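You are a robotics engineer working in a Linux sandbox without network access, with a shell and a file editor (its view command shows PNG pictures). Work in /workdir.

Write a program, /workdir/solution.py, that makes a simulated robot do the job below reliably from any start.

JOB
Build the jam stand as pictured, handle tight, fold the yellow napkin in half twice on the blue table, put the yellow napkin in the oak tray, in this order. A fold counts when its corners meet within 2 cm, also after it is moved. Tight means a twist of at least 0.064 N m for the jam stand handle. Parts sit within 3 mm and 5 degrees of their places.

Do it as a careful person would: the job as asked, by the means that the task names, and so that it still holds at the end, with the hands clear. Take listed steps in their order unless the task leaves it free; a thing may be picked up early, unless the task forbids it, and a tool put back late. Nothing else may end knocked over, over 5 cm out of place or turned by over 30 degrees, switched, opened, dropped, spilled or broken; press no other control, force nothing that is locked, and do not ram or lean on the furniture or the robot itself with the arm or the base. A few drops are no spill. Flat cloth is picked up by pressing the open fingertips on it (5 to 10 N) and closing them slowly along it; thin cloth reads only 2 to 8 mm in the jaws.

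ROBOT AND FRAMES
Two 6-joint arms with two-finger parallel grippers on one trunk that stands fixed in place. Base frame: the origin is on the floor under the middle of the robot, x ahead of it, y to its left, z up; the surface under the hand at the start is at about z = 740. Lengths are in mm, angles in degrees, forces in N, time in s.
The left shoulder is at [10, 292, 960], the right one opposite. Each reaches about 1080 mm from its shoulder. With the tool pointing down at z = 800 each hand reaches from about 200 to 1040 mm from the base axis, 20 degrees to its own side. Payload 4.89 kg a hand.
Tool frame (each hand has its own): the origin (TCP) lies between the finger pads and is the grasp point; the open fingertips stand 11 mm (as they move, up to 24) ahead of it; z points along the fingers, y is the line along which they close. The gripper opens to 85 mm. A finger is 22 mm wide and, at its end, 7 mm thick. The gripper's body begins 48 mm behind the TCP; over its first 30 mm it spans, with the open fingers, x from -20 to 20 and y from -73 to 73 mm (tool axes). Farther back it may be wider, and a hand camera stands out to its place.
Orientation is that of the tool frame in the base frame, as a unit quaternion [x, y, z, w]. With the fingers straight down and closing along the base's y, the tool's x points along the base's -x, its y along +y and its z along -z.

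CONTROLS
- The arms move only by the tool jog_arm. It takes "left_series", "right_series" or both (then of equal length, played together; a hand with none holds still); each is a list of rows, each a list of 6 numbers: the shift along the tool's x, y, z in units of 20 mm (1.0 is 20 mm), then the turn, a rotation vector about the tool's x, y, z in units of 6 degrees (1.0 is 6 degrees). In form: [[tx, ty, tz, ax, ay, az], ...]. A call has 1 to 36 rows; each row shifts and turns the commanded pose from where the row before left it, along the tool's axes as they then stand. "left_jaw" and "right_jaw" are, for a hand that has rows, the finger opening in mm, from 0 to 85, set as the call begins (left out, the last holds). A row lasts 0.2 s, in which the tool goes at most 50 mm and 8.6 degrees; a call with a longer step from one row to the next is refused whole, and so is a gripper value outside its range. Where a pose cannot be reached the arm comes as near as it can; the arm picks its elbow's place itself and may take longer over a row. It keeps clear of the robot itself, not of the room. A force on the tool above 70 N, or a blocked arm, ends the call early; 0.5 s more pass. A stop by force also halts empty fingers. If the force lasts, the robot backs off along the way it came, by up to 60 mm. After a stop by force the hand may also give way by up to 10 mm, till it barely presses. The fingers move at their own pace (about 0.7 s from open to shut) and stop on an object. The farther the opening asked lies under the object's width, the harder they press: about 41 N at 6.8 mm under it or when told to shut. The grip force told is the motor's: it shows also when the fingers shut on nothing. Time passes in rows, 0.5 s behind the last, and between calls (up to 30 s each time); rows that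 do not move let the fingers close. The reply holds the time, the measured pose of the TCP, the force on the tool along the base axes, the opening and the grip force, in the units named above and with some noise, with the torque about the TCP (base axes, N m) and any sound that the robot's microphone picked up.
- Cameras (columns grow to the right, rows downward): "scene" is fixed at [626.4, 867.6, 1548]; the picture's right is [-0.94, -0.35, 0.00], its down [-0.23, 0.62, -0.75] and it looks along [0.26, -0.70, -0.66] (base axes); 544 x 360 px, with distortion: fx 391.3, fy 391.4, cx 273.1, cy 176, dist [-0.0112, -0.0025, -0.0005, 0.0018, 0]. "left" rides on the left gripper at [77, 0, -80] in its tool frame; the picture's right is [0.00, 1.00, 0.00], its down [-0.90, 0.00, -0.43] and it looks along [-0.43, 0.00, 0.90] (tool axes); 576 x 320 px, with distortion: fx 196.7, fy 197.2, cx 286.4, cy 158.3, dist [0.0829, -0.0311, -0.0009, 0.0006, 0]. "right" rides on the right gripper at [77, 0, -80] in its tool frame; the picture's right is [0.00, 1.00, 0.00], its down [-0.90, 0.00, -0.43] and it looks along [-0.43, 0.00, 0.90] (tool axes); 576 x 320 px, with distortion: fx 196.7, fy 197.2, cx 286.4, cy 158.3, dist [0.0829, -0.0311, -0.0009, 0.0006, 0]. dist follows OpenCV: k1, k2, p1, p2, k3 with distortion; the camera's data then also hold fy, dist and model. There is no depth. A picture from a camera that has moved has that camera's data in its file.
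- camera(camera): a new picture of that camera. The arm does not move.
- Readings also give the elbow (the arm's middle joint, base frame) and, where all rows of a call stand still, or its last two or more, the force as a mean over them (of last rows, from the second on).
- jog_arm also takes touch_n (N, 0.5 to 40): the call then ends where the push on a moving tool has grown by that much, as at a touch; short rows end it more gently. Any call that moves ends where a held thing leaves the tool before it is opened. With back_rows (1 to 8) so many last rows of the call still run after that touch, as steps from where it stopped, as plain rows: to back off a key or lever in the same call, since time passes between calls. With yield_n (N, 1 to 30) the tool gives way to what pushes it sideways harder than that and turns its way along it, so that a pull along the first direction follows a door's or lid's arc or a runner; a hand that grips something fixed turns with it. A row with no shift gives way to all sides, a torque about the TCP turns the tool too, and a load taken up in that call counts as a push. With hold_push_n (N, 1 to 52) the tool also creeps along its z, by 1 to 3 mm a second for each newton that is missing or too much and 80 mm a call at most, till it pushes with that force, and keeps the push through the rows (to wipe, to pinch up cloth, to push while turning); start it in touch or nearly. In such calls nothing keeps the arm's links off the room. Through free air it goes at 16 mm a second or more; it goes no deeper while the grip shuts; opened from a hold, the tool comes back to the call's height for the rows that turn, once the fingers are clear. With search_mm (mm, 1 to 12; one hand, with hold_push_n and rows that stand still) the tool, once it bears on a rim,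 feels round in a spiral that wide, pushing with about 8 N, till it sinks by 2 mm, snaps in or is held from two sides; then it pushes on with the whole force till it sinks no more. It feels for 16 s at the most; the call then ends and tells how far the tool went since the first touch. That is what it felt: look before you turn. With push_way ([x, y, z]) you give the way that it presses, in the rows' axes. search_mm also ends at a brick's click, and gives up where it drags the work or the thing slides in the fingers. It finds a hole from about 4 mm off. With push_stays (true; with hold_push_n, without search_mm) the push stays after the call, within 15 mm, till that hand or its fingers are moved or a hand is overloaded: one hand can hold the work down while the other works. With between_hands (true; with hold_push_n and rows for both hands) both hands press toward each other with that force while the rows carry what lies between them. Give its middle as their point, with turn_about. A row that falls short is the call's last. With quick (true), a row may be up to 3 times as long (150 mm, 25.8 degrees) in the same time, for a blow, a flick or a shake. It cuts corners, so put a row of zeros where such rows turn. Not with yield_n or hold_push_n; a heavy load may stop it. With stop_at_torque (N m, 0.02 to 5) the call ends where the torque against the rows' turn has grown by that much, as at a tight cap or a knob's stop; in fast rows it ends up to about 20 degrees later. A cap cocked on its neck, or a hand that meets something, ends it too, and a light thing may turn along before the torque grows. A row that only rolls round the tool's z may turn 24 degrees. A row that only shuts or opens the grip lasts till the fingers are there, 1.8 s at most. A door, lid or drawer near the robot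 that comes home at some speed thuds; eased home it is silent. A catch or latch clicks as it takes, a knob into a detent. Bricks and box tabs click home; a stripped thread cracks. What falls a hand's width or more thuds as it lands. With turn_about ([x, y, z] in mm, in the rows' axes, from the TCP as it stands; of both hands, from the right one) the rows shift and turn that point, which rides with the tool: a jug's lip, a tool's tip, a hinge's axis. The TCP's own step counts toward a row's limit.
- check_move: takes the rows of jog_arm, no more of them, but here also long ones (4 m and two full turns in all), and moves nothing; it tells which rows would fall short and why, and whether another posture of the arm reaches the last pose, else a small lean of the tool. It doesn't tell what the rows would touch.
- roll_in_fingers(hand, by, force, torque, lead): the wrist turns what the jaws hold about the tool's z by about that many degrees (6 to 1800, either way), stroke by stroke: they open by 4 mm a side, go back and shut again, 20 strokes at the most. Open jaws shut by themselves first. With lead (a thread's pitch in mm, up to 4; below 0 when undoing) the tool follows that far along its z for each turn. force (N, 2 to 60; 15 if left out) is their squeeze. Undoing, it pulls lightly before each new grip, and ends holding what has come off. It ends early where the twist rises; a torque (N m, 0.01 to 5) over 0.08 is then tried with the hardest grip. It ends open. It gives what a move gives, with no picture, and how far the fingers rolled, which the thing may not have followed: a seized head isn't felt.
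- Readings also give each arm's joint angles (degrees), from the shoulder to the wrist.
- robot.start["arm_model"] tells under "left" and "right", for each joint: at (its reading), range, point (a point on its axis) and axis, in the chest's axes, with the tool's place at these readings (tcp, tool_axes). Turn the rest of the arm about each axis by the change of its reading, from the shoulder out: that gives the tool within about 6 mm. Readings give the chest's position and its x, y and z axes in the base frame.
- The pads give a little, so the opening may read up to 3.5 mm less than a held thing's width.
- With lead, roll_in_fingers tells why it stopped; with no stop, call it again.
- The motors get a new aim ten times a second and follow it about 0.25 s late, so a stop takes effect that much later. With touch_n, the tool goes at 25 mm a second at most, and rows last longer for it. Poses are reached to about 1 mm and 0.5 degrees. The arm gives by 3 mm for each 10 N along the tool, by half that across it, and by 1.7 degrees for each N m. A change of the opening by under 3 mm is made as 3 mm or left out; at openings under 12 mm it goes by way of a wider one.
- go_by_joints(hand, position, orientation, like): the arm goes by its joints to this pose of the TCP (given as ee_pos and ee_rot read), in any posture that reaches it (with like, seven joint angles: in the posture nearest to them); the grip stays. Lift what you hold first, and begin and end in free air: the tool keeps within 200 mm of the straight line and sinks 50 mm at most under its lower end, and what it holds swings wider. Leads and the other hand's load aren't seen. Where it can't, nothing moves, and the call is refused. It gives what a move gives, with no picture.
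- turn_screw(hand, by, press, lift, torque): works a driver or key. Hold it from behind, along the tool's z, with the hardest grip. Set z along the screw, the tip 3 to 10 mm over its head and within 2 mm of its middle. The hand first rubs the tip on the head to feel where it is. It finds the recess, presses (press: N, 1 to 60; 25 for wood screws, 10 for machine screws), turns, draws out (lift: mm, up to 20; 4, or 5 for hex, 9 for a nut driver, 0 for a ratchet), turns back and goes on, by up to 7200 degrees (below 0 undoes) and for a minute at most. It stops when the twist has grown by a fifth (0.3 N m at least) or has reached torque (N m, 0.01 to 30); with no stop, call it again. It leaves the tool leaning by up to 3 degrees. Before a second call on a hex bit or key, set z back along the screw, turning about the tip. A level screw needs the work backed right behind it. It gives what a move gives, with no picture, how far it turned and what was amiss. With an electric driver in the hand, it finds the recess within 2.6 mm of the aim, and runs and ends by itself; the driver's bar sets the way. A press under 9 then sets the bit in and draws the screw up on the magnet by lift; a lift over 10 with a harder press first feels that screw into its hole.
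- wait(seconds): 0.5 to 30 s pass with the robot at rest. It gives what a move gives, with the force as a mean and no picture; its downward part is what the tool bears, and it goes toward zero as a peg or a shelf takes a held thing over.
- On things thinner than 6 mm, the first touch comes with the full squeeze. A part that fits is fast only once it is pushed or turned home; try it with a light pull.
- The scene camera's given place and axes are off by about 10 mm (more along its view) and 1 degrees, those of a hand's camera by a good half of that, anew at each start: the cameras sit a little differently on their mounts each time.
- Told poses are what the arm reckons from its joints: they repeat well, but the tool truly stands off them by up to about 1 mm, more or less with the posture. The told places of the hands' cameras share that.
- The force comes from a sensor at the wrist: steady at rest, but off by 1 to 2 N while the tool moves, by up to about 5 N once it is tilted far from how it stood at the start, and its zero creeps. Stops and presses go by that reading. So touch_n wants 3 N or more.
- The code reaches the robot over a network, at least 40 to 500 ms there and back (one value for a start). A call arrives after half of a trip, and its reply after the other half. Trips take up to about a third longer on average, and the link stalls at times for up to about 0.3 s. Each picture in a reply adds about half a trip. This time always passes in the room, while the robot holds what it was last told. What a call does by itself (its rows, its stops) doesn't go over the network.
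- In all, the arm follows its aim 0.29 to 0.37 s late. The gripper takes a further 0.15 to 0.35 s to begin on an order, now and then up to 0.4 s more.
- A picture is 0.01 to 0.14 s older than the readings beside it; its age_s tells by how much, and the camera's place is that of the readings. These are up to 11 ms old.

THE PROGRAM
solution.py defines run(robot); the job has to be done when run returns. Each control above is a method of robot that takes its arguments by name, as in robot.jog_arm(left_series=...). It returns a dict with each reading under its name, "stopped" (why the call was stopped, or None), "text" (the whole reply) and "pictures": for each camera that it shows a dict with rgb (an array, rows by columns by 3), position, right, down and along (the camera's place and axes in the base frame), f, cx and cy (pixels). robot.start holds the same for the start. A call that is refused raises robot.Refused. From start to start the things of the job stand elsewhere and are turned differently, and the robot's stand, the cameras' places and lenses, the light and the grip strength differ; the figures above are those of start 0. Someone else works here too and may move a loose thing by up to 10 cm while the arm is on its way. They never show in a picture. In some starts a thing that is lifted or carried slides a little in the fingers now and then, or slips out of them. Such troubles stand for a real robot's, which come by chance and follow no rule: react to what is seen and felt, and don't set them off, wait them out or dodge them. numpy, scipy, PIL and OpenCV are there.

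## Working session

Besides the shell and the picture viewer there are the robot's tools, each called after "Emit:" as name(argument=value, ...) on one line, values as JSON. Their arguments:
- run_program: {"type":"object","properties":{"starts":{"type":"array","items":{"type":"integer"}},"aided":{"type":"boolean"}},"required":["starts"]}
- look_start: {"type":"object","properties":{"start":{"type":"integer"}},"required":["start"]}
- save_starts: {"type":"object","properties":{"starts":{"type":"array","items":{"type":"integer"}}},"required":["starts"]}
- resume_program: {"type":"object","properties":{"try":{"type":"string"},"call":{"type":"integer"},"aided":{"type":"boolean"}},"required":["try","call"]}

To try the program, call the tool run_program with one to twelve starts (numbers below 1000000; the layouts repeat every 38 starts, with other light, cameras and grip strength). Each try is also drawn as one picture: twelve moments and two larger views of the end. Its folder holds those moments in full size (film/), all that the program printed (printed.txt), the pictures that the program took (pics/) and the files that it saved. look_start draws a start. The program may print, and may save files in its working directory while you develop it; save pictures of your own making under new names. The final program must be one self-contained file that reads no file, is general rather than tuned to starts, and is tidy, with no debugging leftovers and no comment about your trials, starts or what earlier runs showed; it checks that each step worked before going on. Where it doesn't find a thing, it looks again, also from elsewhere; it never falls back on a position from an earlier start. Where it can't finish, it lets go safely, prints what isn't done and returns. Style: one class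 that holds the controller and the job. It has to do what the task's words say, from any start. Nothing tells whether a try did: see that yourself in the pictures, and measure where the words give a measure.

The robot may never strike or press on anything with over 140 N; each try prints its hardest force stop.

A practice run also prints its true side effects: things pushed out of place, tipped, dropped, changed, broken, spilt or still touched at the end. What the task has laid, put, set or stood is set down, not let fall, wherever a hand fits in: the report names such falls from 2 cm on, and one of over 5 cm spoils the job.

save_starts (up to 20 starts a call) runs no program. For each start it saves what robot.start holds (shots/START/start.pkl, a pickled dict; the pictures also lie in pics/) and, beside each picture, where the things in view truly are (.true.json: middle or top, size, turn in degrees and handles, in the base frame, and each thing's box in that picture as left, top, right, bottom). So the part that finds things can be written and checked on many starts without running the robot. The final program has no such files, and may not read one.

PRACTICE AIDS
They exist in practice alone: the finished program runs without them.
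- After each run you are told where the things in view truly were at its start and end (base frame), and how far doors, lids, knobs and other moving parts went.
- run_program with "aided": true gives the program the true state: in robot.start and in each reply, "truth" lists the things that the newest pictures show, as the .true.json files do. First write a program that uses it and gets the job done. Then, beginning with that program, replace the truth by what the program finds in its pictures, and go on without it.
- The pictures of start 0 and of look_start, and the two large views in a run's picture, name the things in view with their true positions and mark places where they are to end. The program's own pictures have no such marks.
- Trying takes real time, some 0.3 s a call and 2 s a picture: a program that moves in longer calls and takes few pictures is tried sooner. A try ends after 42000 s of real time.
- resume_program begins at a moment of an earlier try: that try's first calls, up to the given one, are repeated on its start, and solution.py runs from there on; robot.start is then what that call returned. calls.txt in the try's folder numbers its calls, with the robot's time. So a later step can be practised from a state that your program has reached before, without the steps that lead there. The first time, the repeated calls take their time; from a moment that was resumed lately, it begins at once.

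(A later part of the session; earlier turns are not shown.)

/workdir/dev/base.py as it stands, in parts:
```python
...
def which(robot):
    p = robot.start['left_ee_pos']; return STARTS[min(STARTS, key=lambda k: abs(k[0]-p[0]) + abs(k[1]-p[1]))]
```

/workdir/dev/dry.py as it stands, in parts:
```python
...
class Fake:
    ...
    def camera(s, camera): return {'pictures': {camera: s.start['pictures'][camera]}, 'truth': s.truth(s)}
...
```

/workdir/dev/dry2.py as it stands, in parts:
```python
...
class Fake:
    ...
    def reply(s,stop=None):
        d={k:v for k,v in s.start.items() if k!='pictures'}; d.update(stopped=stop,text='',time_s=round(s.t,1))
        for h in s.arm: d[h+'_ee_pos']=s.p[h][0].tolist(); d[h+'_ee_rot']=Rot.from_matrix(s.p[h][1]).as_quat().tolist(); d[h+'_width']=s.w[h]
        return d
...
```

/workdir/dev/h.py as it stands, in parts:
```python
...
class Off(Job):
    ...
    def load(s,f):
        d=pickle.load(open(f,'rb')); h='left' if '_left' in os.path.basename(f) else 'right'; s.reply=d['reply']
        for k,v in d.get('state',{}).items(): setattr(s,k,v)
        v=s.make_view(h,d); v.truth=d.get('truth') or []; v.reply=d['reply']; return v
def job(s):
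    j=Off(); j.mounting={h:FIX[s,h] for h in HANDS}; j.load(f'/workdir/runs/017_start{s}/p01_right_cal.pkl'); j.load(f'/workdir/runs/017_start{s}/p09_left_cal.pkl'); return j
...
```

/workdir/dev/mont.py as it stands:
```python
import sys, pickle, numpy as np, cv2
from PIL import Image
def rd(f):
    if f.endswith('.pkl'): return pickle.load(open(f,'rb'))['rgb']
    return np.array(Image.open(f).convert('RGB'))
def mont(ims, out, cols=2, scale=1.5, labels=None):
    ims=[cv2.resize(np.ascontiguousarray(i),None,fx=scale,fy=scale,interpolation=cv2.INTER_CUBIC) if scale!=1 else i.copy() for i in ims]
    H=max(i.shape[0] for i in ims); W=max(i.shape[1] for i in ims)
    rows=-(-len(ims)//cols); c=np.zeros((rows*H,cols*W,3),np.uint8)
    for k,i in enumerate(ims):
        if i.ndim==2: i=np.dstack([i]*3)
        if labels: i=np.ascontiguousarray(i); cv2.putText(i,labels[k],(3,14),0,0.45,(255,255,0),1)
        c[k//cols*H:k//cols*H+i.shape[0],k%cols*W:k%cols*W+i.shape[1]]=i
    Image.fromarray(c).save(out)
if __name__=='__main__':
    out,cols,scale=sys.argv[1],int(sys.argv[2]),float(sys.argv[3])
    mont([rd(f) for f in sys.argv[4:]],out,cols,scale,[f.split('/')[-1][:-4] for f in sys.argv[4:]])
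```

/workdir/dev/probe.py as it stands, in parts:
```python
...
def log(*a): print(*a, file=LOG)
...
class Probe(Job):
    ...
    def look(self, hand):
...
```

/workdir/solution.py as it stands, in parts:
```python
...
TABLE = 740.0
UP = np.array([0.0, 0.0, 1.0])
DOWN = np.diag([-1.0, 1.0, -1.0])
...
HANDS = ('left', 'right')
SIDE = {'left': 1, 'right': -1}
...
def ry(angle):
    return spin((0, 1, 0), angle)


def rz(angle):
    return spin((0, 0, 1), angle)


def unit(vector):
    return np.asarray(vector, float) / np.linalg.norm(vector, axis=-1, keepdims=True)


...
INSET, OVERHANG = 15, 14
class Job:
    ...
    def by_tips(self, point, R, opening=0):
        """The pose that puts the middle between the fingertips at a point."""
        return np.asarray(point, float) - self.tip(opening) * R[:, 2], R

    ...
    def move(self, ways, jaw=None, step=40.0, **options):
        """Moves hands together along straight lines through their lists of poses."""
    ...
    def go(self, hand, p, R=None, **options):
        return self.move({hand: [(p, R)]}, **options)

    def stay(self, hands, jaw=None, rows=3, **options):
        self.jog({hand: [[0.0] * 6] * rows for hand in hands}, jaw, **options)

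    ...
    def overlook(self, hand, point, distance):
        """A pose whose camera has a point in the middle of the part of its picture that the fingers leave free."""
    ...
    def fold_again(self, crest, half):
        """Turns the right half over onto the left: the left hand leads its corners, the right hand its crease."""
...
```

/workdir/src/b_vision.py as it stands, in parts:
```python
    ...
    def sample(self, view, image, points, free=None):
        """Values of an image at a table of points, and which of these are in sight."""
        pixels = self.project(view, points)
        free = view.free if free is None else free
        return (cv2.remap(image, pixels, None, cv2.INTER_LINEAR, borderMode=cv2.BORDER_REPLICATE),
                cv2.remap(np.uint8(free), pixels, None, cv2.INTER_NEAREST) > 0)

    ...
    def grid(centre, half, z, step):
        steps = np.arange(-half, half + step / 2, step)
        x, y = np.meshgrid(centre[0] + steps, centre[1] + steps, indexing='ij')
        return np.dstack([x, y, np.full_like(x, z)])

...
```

View /workdir/view/a.png

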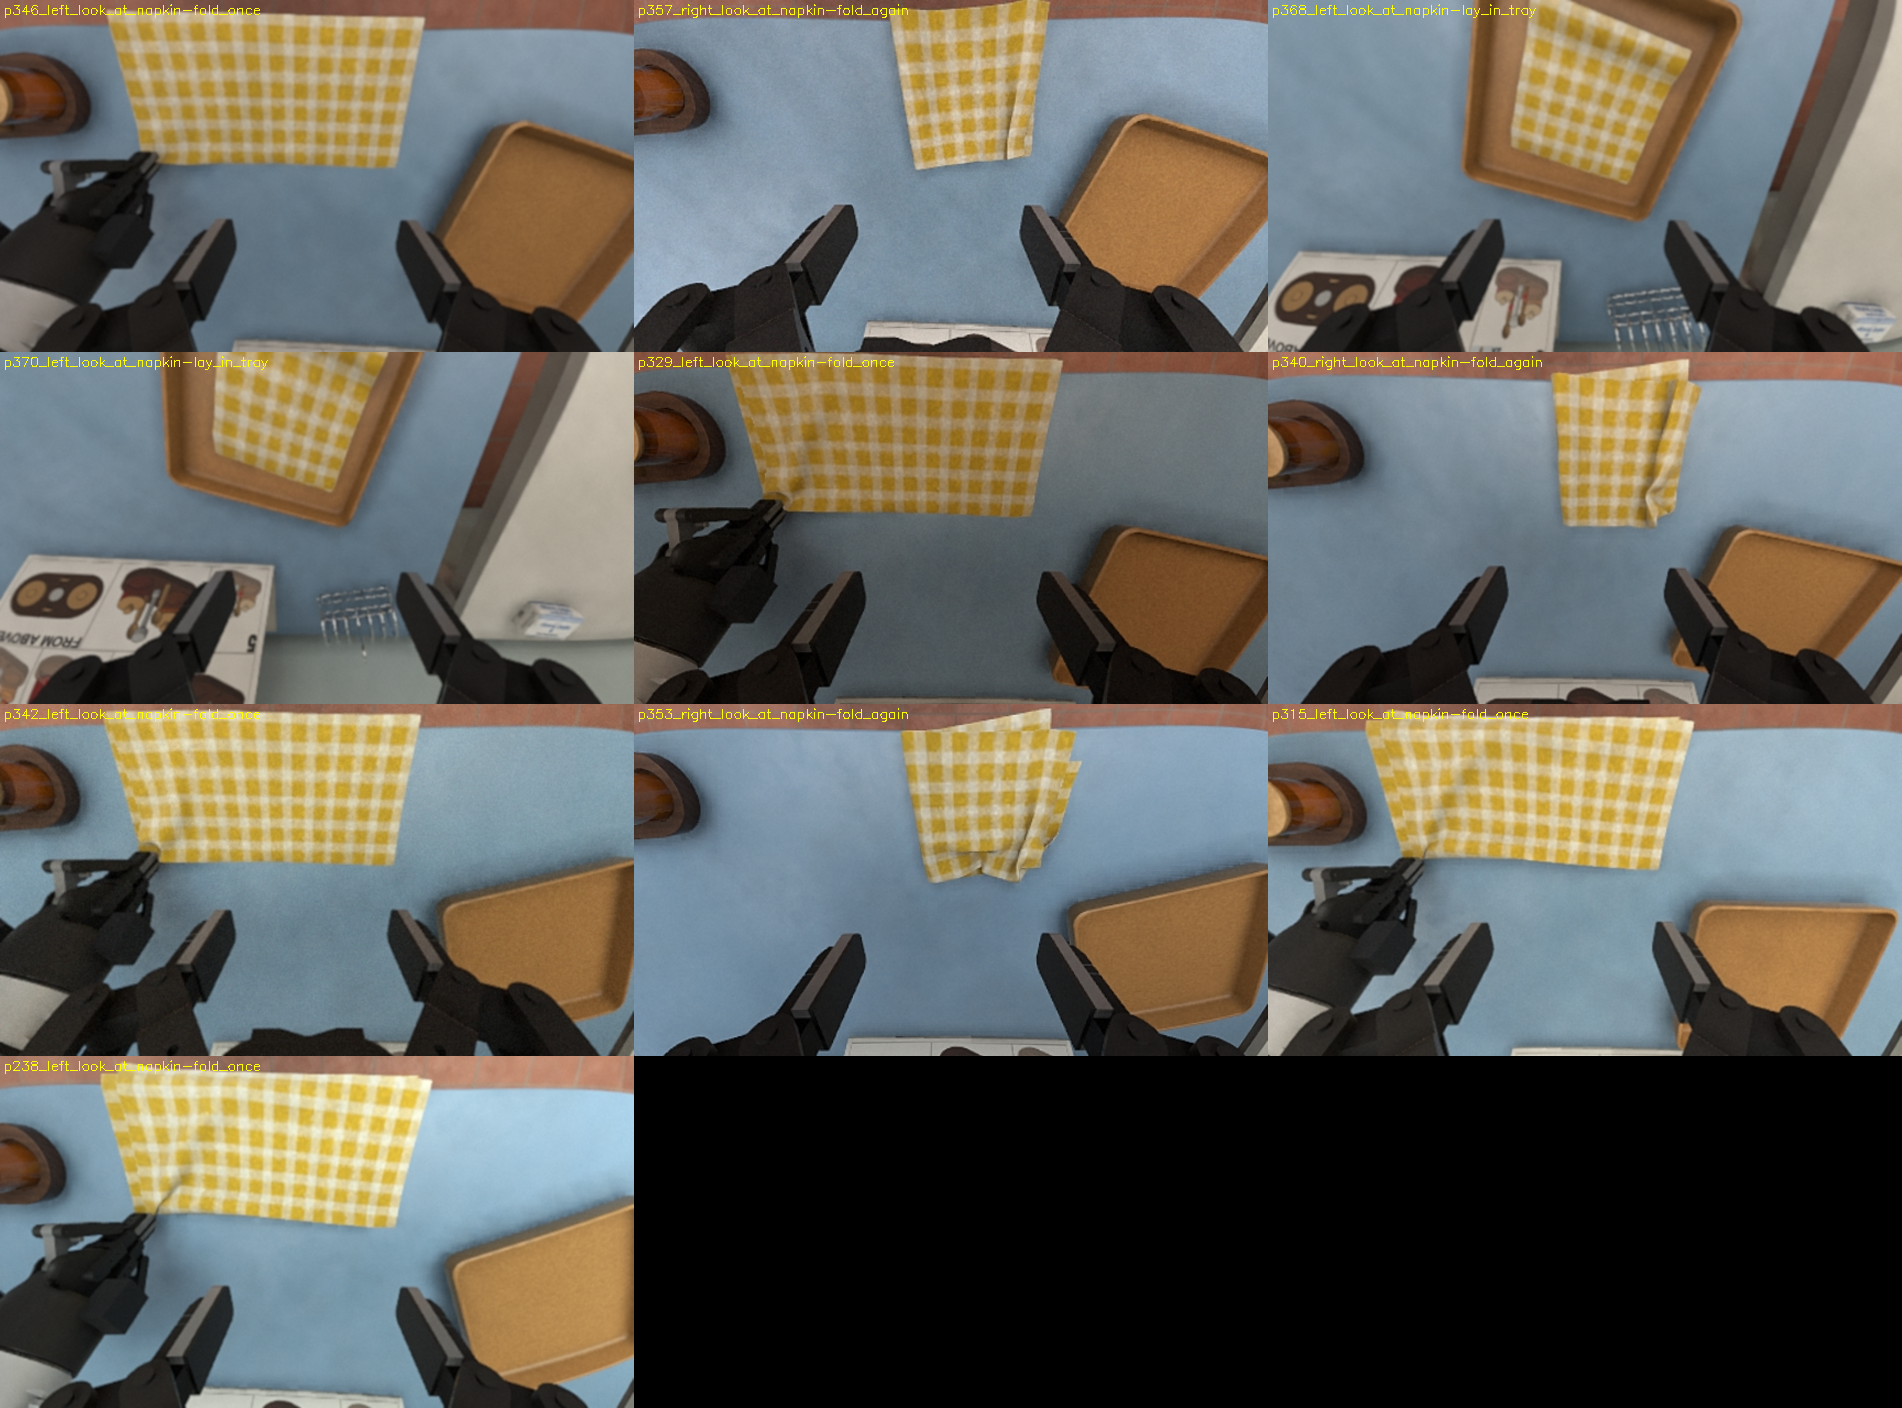

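```bash
cd /workdir; ls runs/018_start0; for s in 0 1 2 3 4 5 6 7 8 9 11 14; do echo "== $s $(grep -h 'pinch' runs/018_start$s/log.txt | head -2 | sed 's/.*t [0-9.]* //; s/F \[.*\] w/w/' | tr '\n' ' ') $(grep 'RES fold1' runs/018_start$s/log.txt)"; done; cat dev/base.py | head -80
```

```text
calls.txt
film
film.png
log.txt
p01_left_fold1.pkl
p02_left_open.pkl
p03_left_shut.pkl
p04_left_laid2.pkl
p05_left_half.pkl
p06_right_fold2.pkl
p07_left_open3.pkl
p08_left_shut3.pkl
p09_left_laid4.pkl
p10_left_tray.pkl
pics
printed.txt
solution.py
== 0 [816.0, 182.6, 765.5] w 2.4 4.0   [855.1, -134.4, 765.0] w 2.1 4.2    RES fold1  363  C[ 588 -156  737] A[ -1 363   2] B[-5  5  0] D[ -2 359   1] top 760 0.50
== 1 [816.5, 182.6, 765.4] w 2.0 7.4   [855.4, -134.0, 765.1] w 2.0 39.6    RES fold1  360  C[ 587 -155  735] A[  0 360   4] B[-1  1  5] D[ -1 358   3] top 759 0.50
== 2 [816.2, 182.8, 765.1] w 1.6 43.3   [855.1, -133.9, 765.5] w 2.4 6.8    RES fold1  360  C[ 587 -155  736] A[  0 360   4] B[-1  2  4] D[  1 359   3] top 761 0.50
== 3 [816.9, 182.5, 764.5] w 1.9 8.1   [855.0, -134.3, 766.1] w 1.9 8.4    RES fold1  360  C[ 587 -153  735] A[  2 360   6] B[-1  1  5] D[  1 358   5] top 761 0.50
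== 4 [815.8, 182.8, 765.2] w 2.4 6.0   [855.5, -134.2, 765.1] w 2.4 7.5    RES fold1  359  C[ 587 -154  734] A[  1 359   6] B[-1  1  6] D[  0 358   5] top 762 0.50
== 5 [816.2, 182.4, 765.1] w 2.0 13.8   [855.2, -134.1, 766.0] w 2.4 4.8    RES fold1  360  C[ 587 -155  733] A[  0 360   6] B[-1  2  7] D[ -1 359   5] top 760 0.51
== 6 [816.4, 182.6, 765.2] w 2.5 5.6   [855.5, -134.7, 765.3] w 2.5 4.6    RES fold1  359  C[ 587 -154  734] A[  0 359   5] B[-1  1  6] D[ -1 358   4] top 762 0.50
== 7 [816.2, 182.3, 765.7] w 2.3 5.5   [855.2, -134.5, 765.3] w 2.0 11.2    RES fold1  360  C[ 587 -155  736] A[  0 360   3] B[0 1 5] D[ -1 358   2] top 762 0.50
== 8 [815.9, 182.7, 764.6] w 2.0 7.8   [855.1, -134.1, 765.7] w 2.0 9.8    RES fold1  360  C[ 587 -155  735] A[  0 360   5] B[0 2 6] D[  0 359   4] top 761 0.50
== 9 [816.3, 183.2, 765.3] w 1.9 40.3   [854.6, -133.7, 766.5] w 1.9 39.6    RES fold1  360  C[ 587 -155  733] A[  0 360   6] B[-2  1  7] D[ -1 358   5] top 759 0.51
== 11 [816.1, 182.7, 766.3] w 2.0 10.4   [855.4, -134.2, 765.3] w 2.3 4.2    RES fold1  361  C[ 587 -155  734] A[  0 361   4] B[-1  2  6] D[ -1 358   4] top 761 0.50
== 14 [816.5, 182.9, 765.5] w 2.0 44.0   [855.3, -134.5, 764.4] w 2.0 7.7    RES fold1  360  C[ 587 -154  736] A[  1 360   4] B[0 1 5] D[  0 358   3] top 761 0.50
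import numpy as np, cv2, pickle
from scipy.spatial.transform import Rotation as Rot
DOWN = np.diag([-1.0, 1.0, -1.0]); UP = np.array([0, 0, 1.])
def rz(a): return Rot.from_euler('z', a, degrees=True).as_matrix()
def ry(a): return Rot.from_euler('y', a, degrees=True).as_matrix()
def rx(a): return Rot.from_euler('x', a, degrees=True).as_matrix()
def rv(v, a): return Rot.from_rotvec(np.array(v, float)/np.linalg.norm(v)*a, degrees=True).as_matrix()
np.set_printoptions(precision=1, suppress=True, linewidth=200)
LOG = open('log.txt', 'w', buffering=1)
def log(*a): print(*a, file=LOG)
class B:
    def __init__(s, robot):
        s.r = robot; s.last = robot.start; s.got = robot.start; s.n = 0
        s.cmd = {h: s.aim(h) for h in ('left', 'right')}
    def pose(s, h):
        return np.array(s.last[h+'_ee_pos'], float), Rot.from_quat(s.last[h+'_ee_rot']).as_matrix()
    def aim(s, h):
        p, R = s.pose(h); f = R.T @ np.array(s.last[h+'_force'])
        if np.linalg.norm(f) < 3: f = f*0
        return p - R @ (f*[.15, .15, .3]), R
    def move(s, ways, jaw=None, step=40., turn=8., hold=0, tag='', **kw):
        hs = list(ways); cur = {h: s.cmd[h] for h in hs}; rows = {h: [] for h in hs}
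        for k in range(len(ways[hs[0]])):
            n = 1; seg = {}
            for h in hs:
                p, R = cur[h]; q, Q = ways[h][k]; q = np.array(q, float); Q = R if Q is None else Q
                w = Rot.from_matrix(R.T @ Q).as_rotvec(degrees=True); seg[h] = (q-p, w); cur[h] = (q, Q, R)
                n = max(n, int(np.ceil(max(np.linalg.norm(q-p)/step, np.linalg.norm(w)/turn) - 1e-6)))
            for h in hs:
                d, w = seg[h]; R = cur[h][2]; dR = Rot.from_rotvec(w/n, degrees=True).as_matrix(); cur[h] = cur[h][:2]
                for i in range(n):
                    rows[h].append([float(v) for v in np.r_[R.T@d/n/20, w/n/6]]); R = R@dR
        for h in hs: rows[h] += [[0.]*6]*hold
        for i in range(0, len(rows[hs[0]]), 36):
            a = {h+'_series': rows[h][i:i+36] for h in hs}
            if jaw is not None:
                for h in hs: a[h+'_jaw'] = jaw[h] if isinstance(jaw, dict) else jaw
            s.last = s.r.jog_arm(**a, **kw)
            if s.last['stopped']: break
        for h in hs:
            p, R = s.aim(h); err = p - cur[h][0]; ang = np.degrees(Rot.from_matrix(R @ cur[h][1].T).magnitude())
            bad = s.last['stopped'] or 'hold_push_n' in kw or np.linalg.norm(err) > 3 or ang > 2
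            s.cmd[h] = (p, R if ang > 1.5 else cur[h][1]) if bad else cur[h]
            s.say(h, '%s err %s %.1f' % (tag, err, ang))
        return s.last
    def go(s, h, p, R=None, **kw): return s.move({h: [(p, R)]}, **kw)
    def still(s, hs, n=3, **kw):
        hs = [hs] if isinstance(hs, str) else hs
        return s.move({h: [s.cmd[h]] for h in hs}, hold=n-1, **kw)
    def say(s, h, t=''):
        l = s.last
        log(h[0].upper(), t, 't', l['time_s'], l[h+'_ee_pos'], 'F', l.get(h+'_mean force', l[h+'_force']), 'T', l[h+'_torque'], 'w', l[h+'_width'], l[h+'_gripper_force'], (l['stopped'] or '').replace('\n', ' ')[:70], s.extra())
    def extra(s):
        return [x for x in s.last['text'].split('\n') if not x.startswith(('left_', 'right_', 'chest', 'time_s', 'left joints', 'right joints', 'stopped'))] or ''
    def snap(s, c, name=''):
        got = s.r.camera(camera=c); s.n += 1; s.got = got
        d = dict(got['pictures'][c]); d['reply'] = {k: v for k, v in s.last.items() if k != 'pictures'}
        d['truth'] = got.get('truth')
        pickle.dump(d, open('p%02d_%s_%s.pkl' % (s.n, c, name), 'wb'))
        return d
    def thing(s, name): return [t for t in s.got.get('truth') or [] if t['name'] == name]
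    def nap(s):
        for t in s.thing('yellow napkin'):
            log('NAP', t['own_corners'], t['top_z'], t['lies_open']); return np.array(t['own_corners'])
def tipz(w): return np.interp(w, [0, 20, 40, 60, 85], [24.5, 24, 22.5, 19, 11])
STARTS = {(554.7, 82.4): 0, (542.6, 140.2): 1, (706.5, 256.8): 2, (622.7, 186.1): 3, (577.7, 197.0): 4, (536.0, 163.5): 5, (610.4, 135.9): 6, (587.1, 142.1): 7, (551.0, 103.2): 8, (616.3, 210.7): 9, (545.3, 130.1): 10, (642.8, 183.2): 11, (550.8, 105.9): 12, (551.9, 98.2): 13, (540.4, 145.5): 14, (533.1, 172.2): 15, (674.0, 182.8): 16, (553.6, 86.8): 17, (615.3, 127.4): 18, (647.2, 140.7): 19, (551.6, 102.4): 20, (662.3, 221.1): 21, (554.8, 79.8): 22, (601.2, 160.9): 23, (542.6, 141.5): 24, (542.2, 142.6): 25, (537.6, 158.5): 26, (651.0, 225.2): 27, (591.9, 147.5): 28, (540.2, 149.1): 29, (531.4, 178.0): 30, (625.5, 185.0): 31, (606.2, 134.3): 32, (537.1, 162.5): 33, (639.0, 101.0): 34, (551.9, 95.0): 35, (580.5, 181.2): 36, (668.8, 233.5): 37, (535.7, 165.2): 38, (548.6, 116.7): 39}
def which(robot):
    p = robot.start['left_ee_pos']; return STARTS[min(STARTS, key=lambda k: abs(k[0]-p[0]) + abs(k[1]-p[1]))]
```

```bash
cd /workdir/dev; cat > v6.py <<'EOF'
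from h import *
from mont import mont
ims=[];lab=[]
for s in (48,40,44,41,47):
    f=glob.glob(f'/workdir/runs/019_start{s}/p*look_at_napkin-fold_once*')[0]
    j=Off(); v=j.load(f)
    pts=j.grid((700,-100),110,743,0.4)
    im,seen=j.sample(v,v.rgb,pts); ims.append(np.uint8(np.clip(im*1.3,0,255))); lab.append(str(s))
j=job(0); v=j.load('/workdir/runs/017_start0/p12_left_cal.pkl'); im,seen=j.sample(v,v.rgb,j.grid((830,130),110,743,0.4)); ims.append(np.uint8(im)); lab.append('flat')
mont(ims,'/workdir/view/a.png',3,1,lab)
EOF
python v6.py
```

```text
(no output)
```

View /workdir/view/a.png

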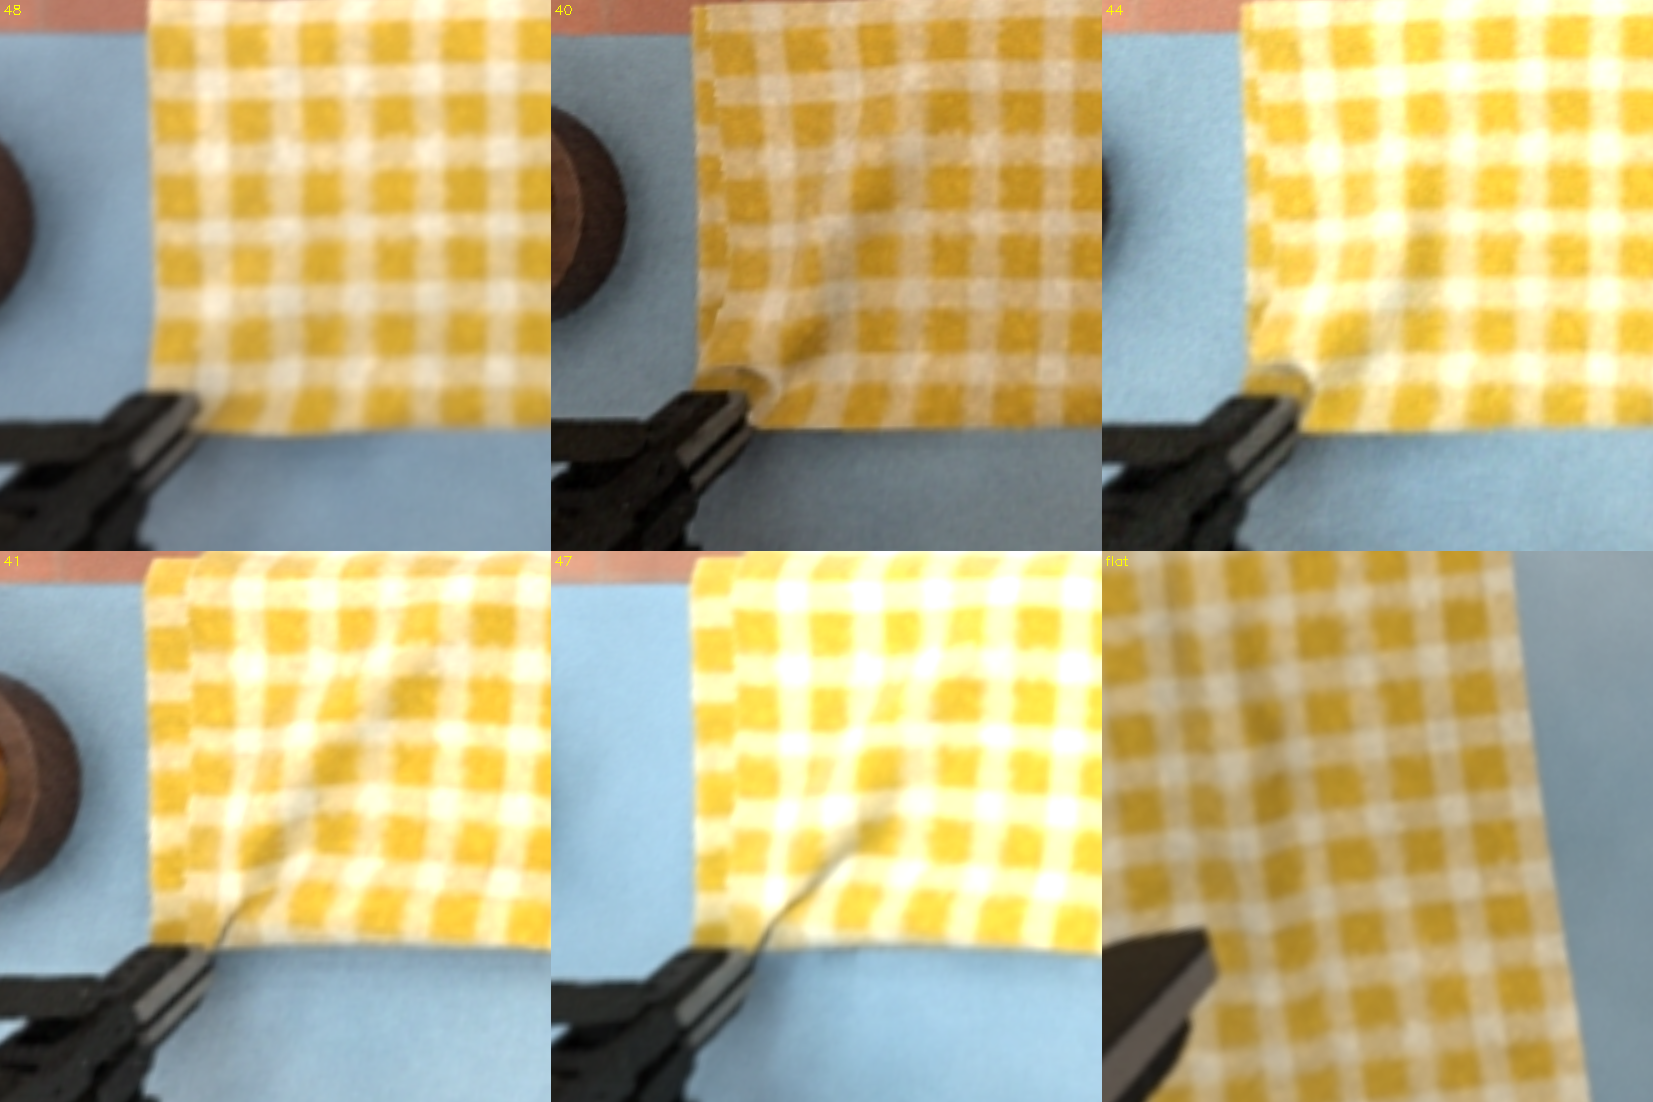

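```bash
cd /workdir
python - <<'EOF'
import pickle,glob,re
S={}
for d in glob.glob('/workdir/shots/*/start.pkl'):
    s=pickle.load(open(d,'rb')); S[int(d.split('/')[-2])]=tuple(s['left_ee_pos'][:2])
open('/workdir/dev/which.py','w').write('STARTS = %r\ndef which(robot):\n    p = robot.start["left_ee_pos"]; return min(STARTS, key=lambda k: abs(STARTS[k][0]-p[0]) + abs(STARTS[k][1]-p[1]))\n'%dict(sorted(S.items())))
EOF
cat > dev/x1.py <<'EOF'
VARS = {s: v for s, v in zip((0, 1, 2, 3, 4, 5, 6, 7, 8, 9, 11, 14), [(W, i) for W in (30, 42, 54) for i in (9, 13, 20, 26)])}
class Exp(Probe):
    def corners(self, cam):
        self.look(cam) if cam != 'scene' else setattr(self, 'truth', self.robot.camera(camera='scene')['truth'])
        return np.array([t for t in self.truth if t['name'] == 'yellow napkin'][0]['own_corners'], float)
    def do(self):
        W, inset = VARS[which(self.robot)]; log('VAR', W, inset); self.table_edge = edge = 601.7
        A, B, C, D = self.corners('scene')
        ex = unit(D-A+C-B); yaw = np.degrees(np.arctan2(ex[1], ex[0])); mid = (A+B+C+D)/4 + 2.5*ex
        half = np.linalg.norm(A+D-B-C)/4 - inset; length = np.linalg.norm(D+C-A-B)/4; x, y = mid[:2]
        turns = {hand: rz(-SIDE[hand] * 90) @ DOWN for hand in HANDS}
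        def both(x, y, z, yaw=0, tilt=0, w=0):
            return {hand: self.by_tips((x, y, TABLE + z) + SIDE[hand] * half * rz(yaw)[:, 1], rz(yaw) @ ry(tilt) @ turns[hand], w) for hand in HANDS}
        def path(way, **o): self.move({hand: [both(*stop)[hand] for stop in way] for hand in HANDS}, **o)
        self.move({h: [(np.array([780, 25 + SIDE[h]*220, 950]), turns[h])] for h in HANDS})
        path([(x, y, 70, yaw, 0, W), (x, y, 4, yaw, 0, W)], jaw=W, step=30)
        self.stay(HANDS, rows=4, hold_push_n=8)
        self.stay(HANDS, jaw=7, rows=4, hold_push_n=8)
        self.stay(HANDS, jaw=0, rows=2)
        crest = edge - OVERHANG + length - W/2
        path([(x, y, 16, yaw)], step=8)
        path([(x, y, length + 25 - W/2, yaw), (edge - 27, y, length + 25 - W/2)], step=25)
        path([(edge - 27, y, length - 66 - W/2), (edge + 23, y, length - 81 - W/2, 0, 7), (crest - 76, y, 44, 0, 20), (crest, y, 9, 0, 25)], step=15)
        self.stay(['left'], jaw=25)
        p, R = self.aim['left']
        self.move({'left': [(p - 25 * R[:, 2] + 10 * UP, R), (p + 90 * UP, R), self.overlook('left', (edge + 60, y + 60, TABLE), 300)]}, step=30)
        c = self.corners('left')
        self.sides_at_edge = lambda n: ((c[1, 1] + c[2, 1])/2 + 2, (c[0, 1] + c[3, 1])/2 - 2)
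        self.look_at_napkin = lambda h, centre: (self.go(h, *self.overlook(h, np.r_[centre, TABLE] - (20, 0, 0), 300)), self.look(h))
        self.fold_again(np.array([crest, y - half]), half)
def run(robot):
    j = Exp(robot)
    try: j.do()
    except Exception: log('FAILED', traceback.format_exc()); print(traceback.format_exc()[-300:])
    log('END', j.reply['time_s'])
EOF
cat src/[a-y]_*.py dev/probe.py dev/which.py dev/x1.py > solution.py; python -m py_compile solution.py
```

```text
(no output)
```

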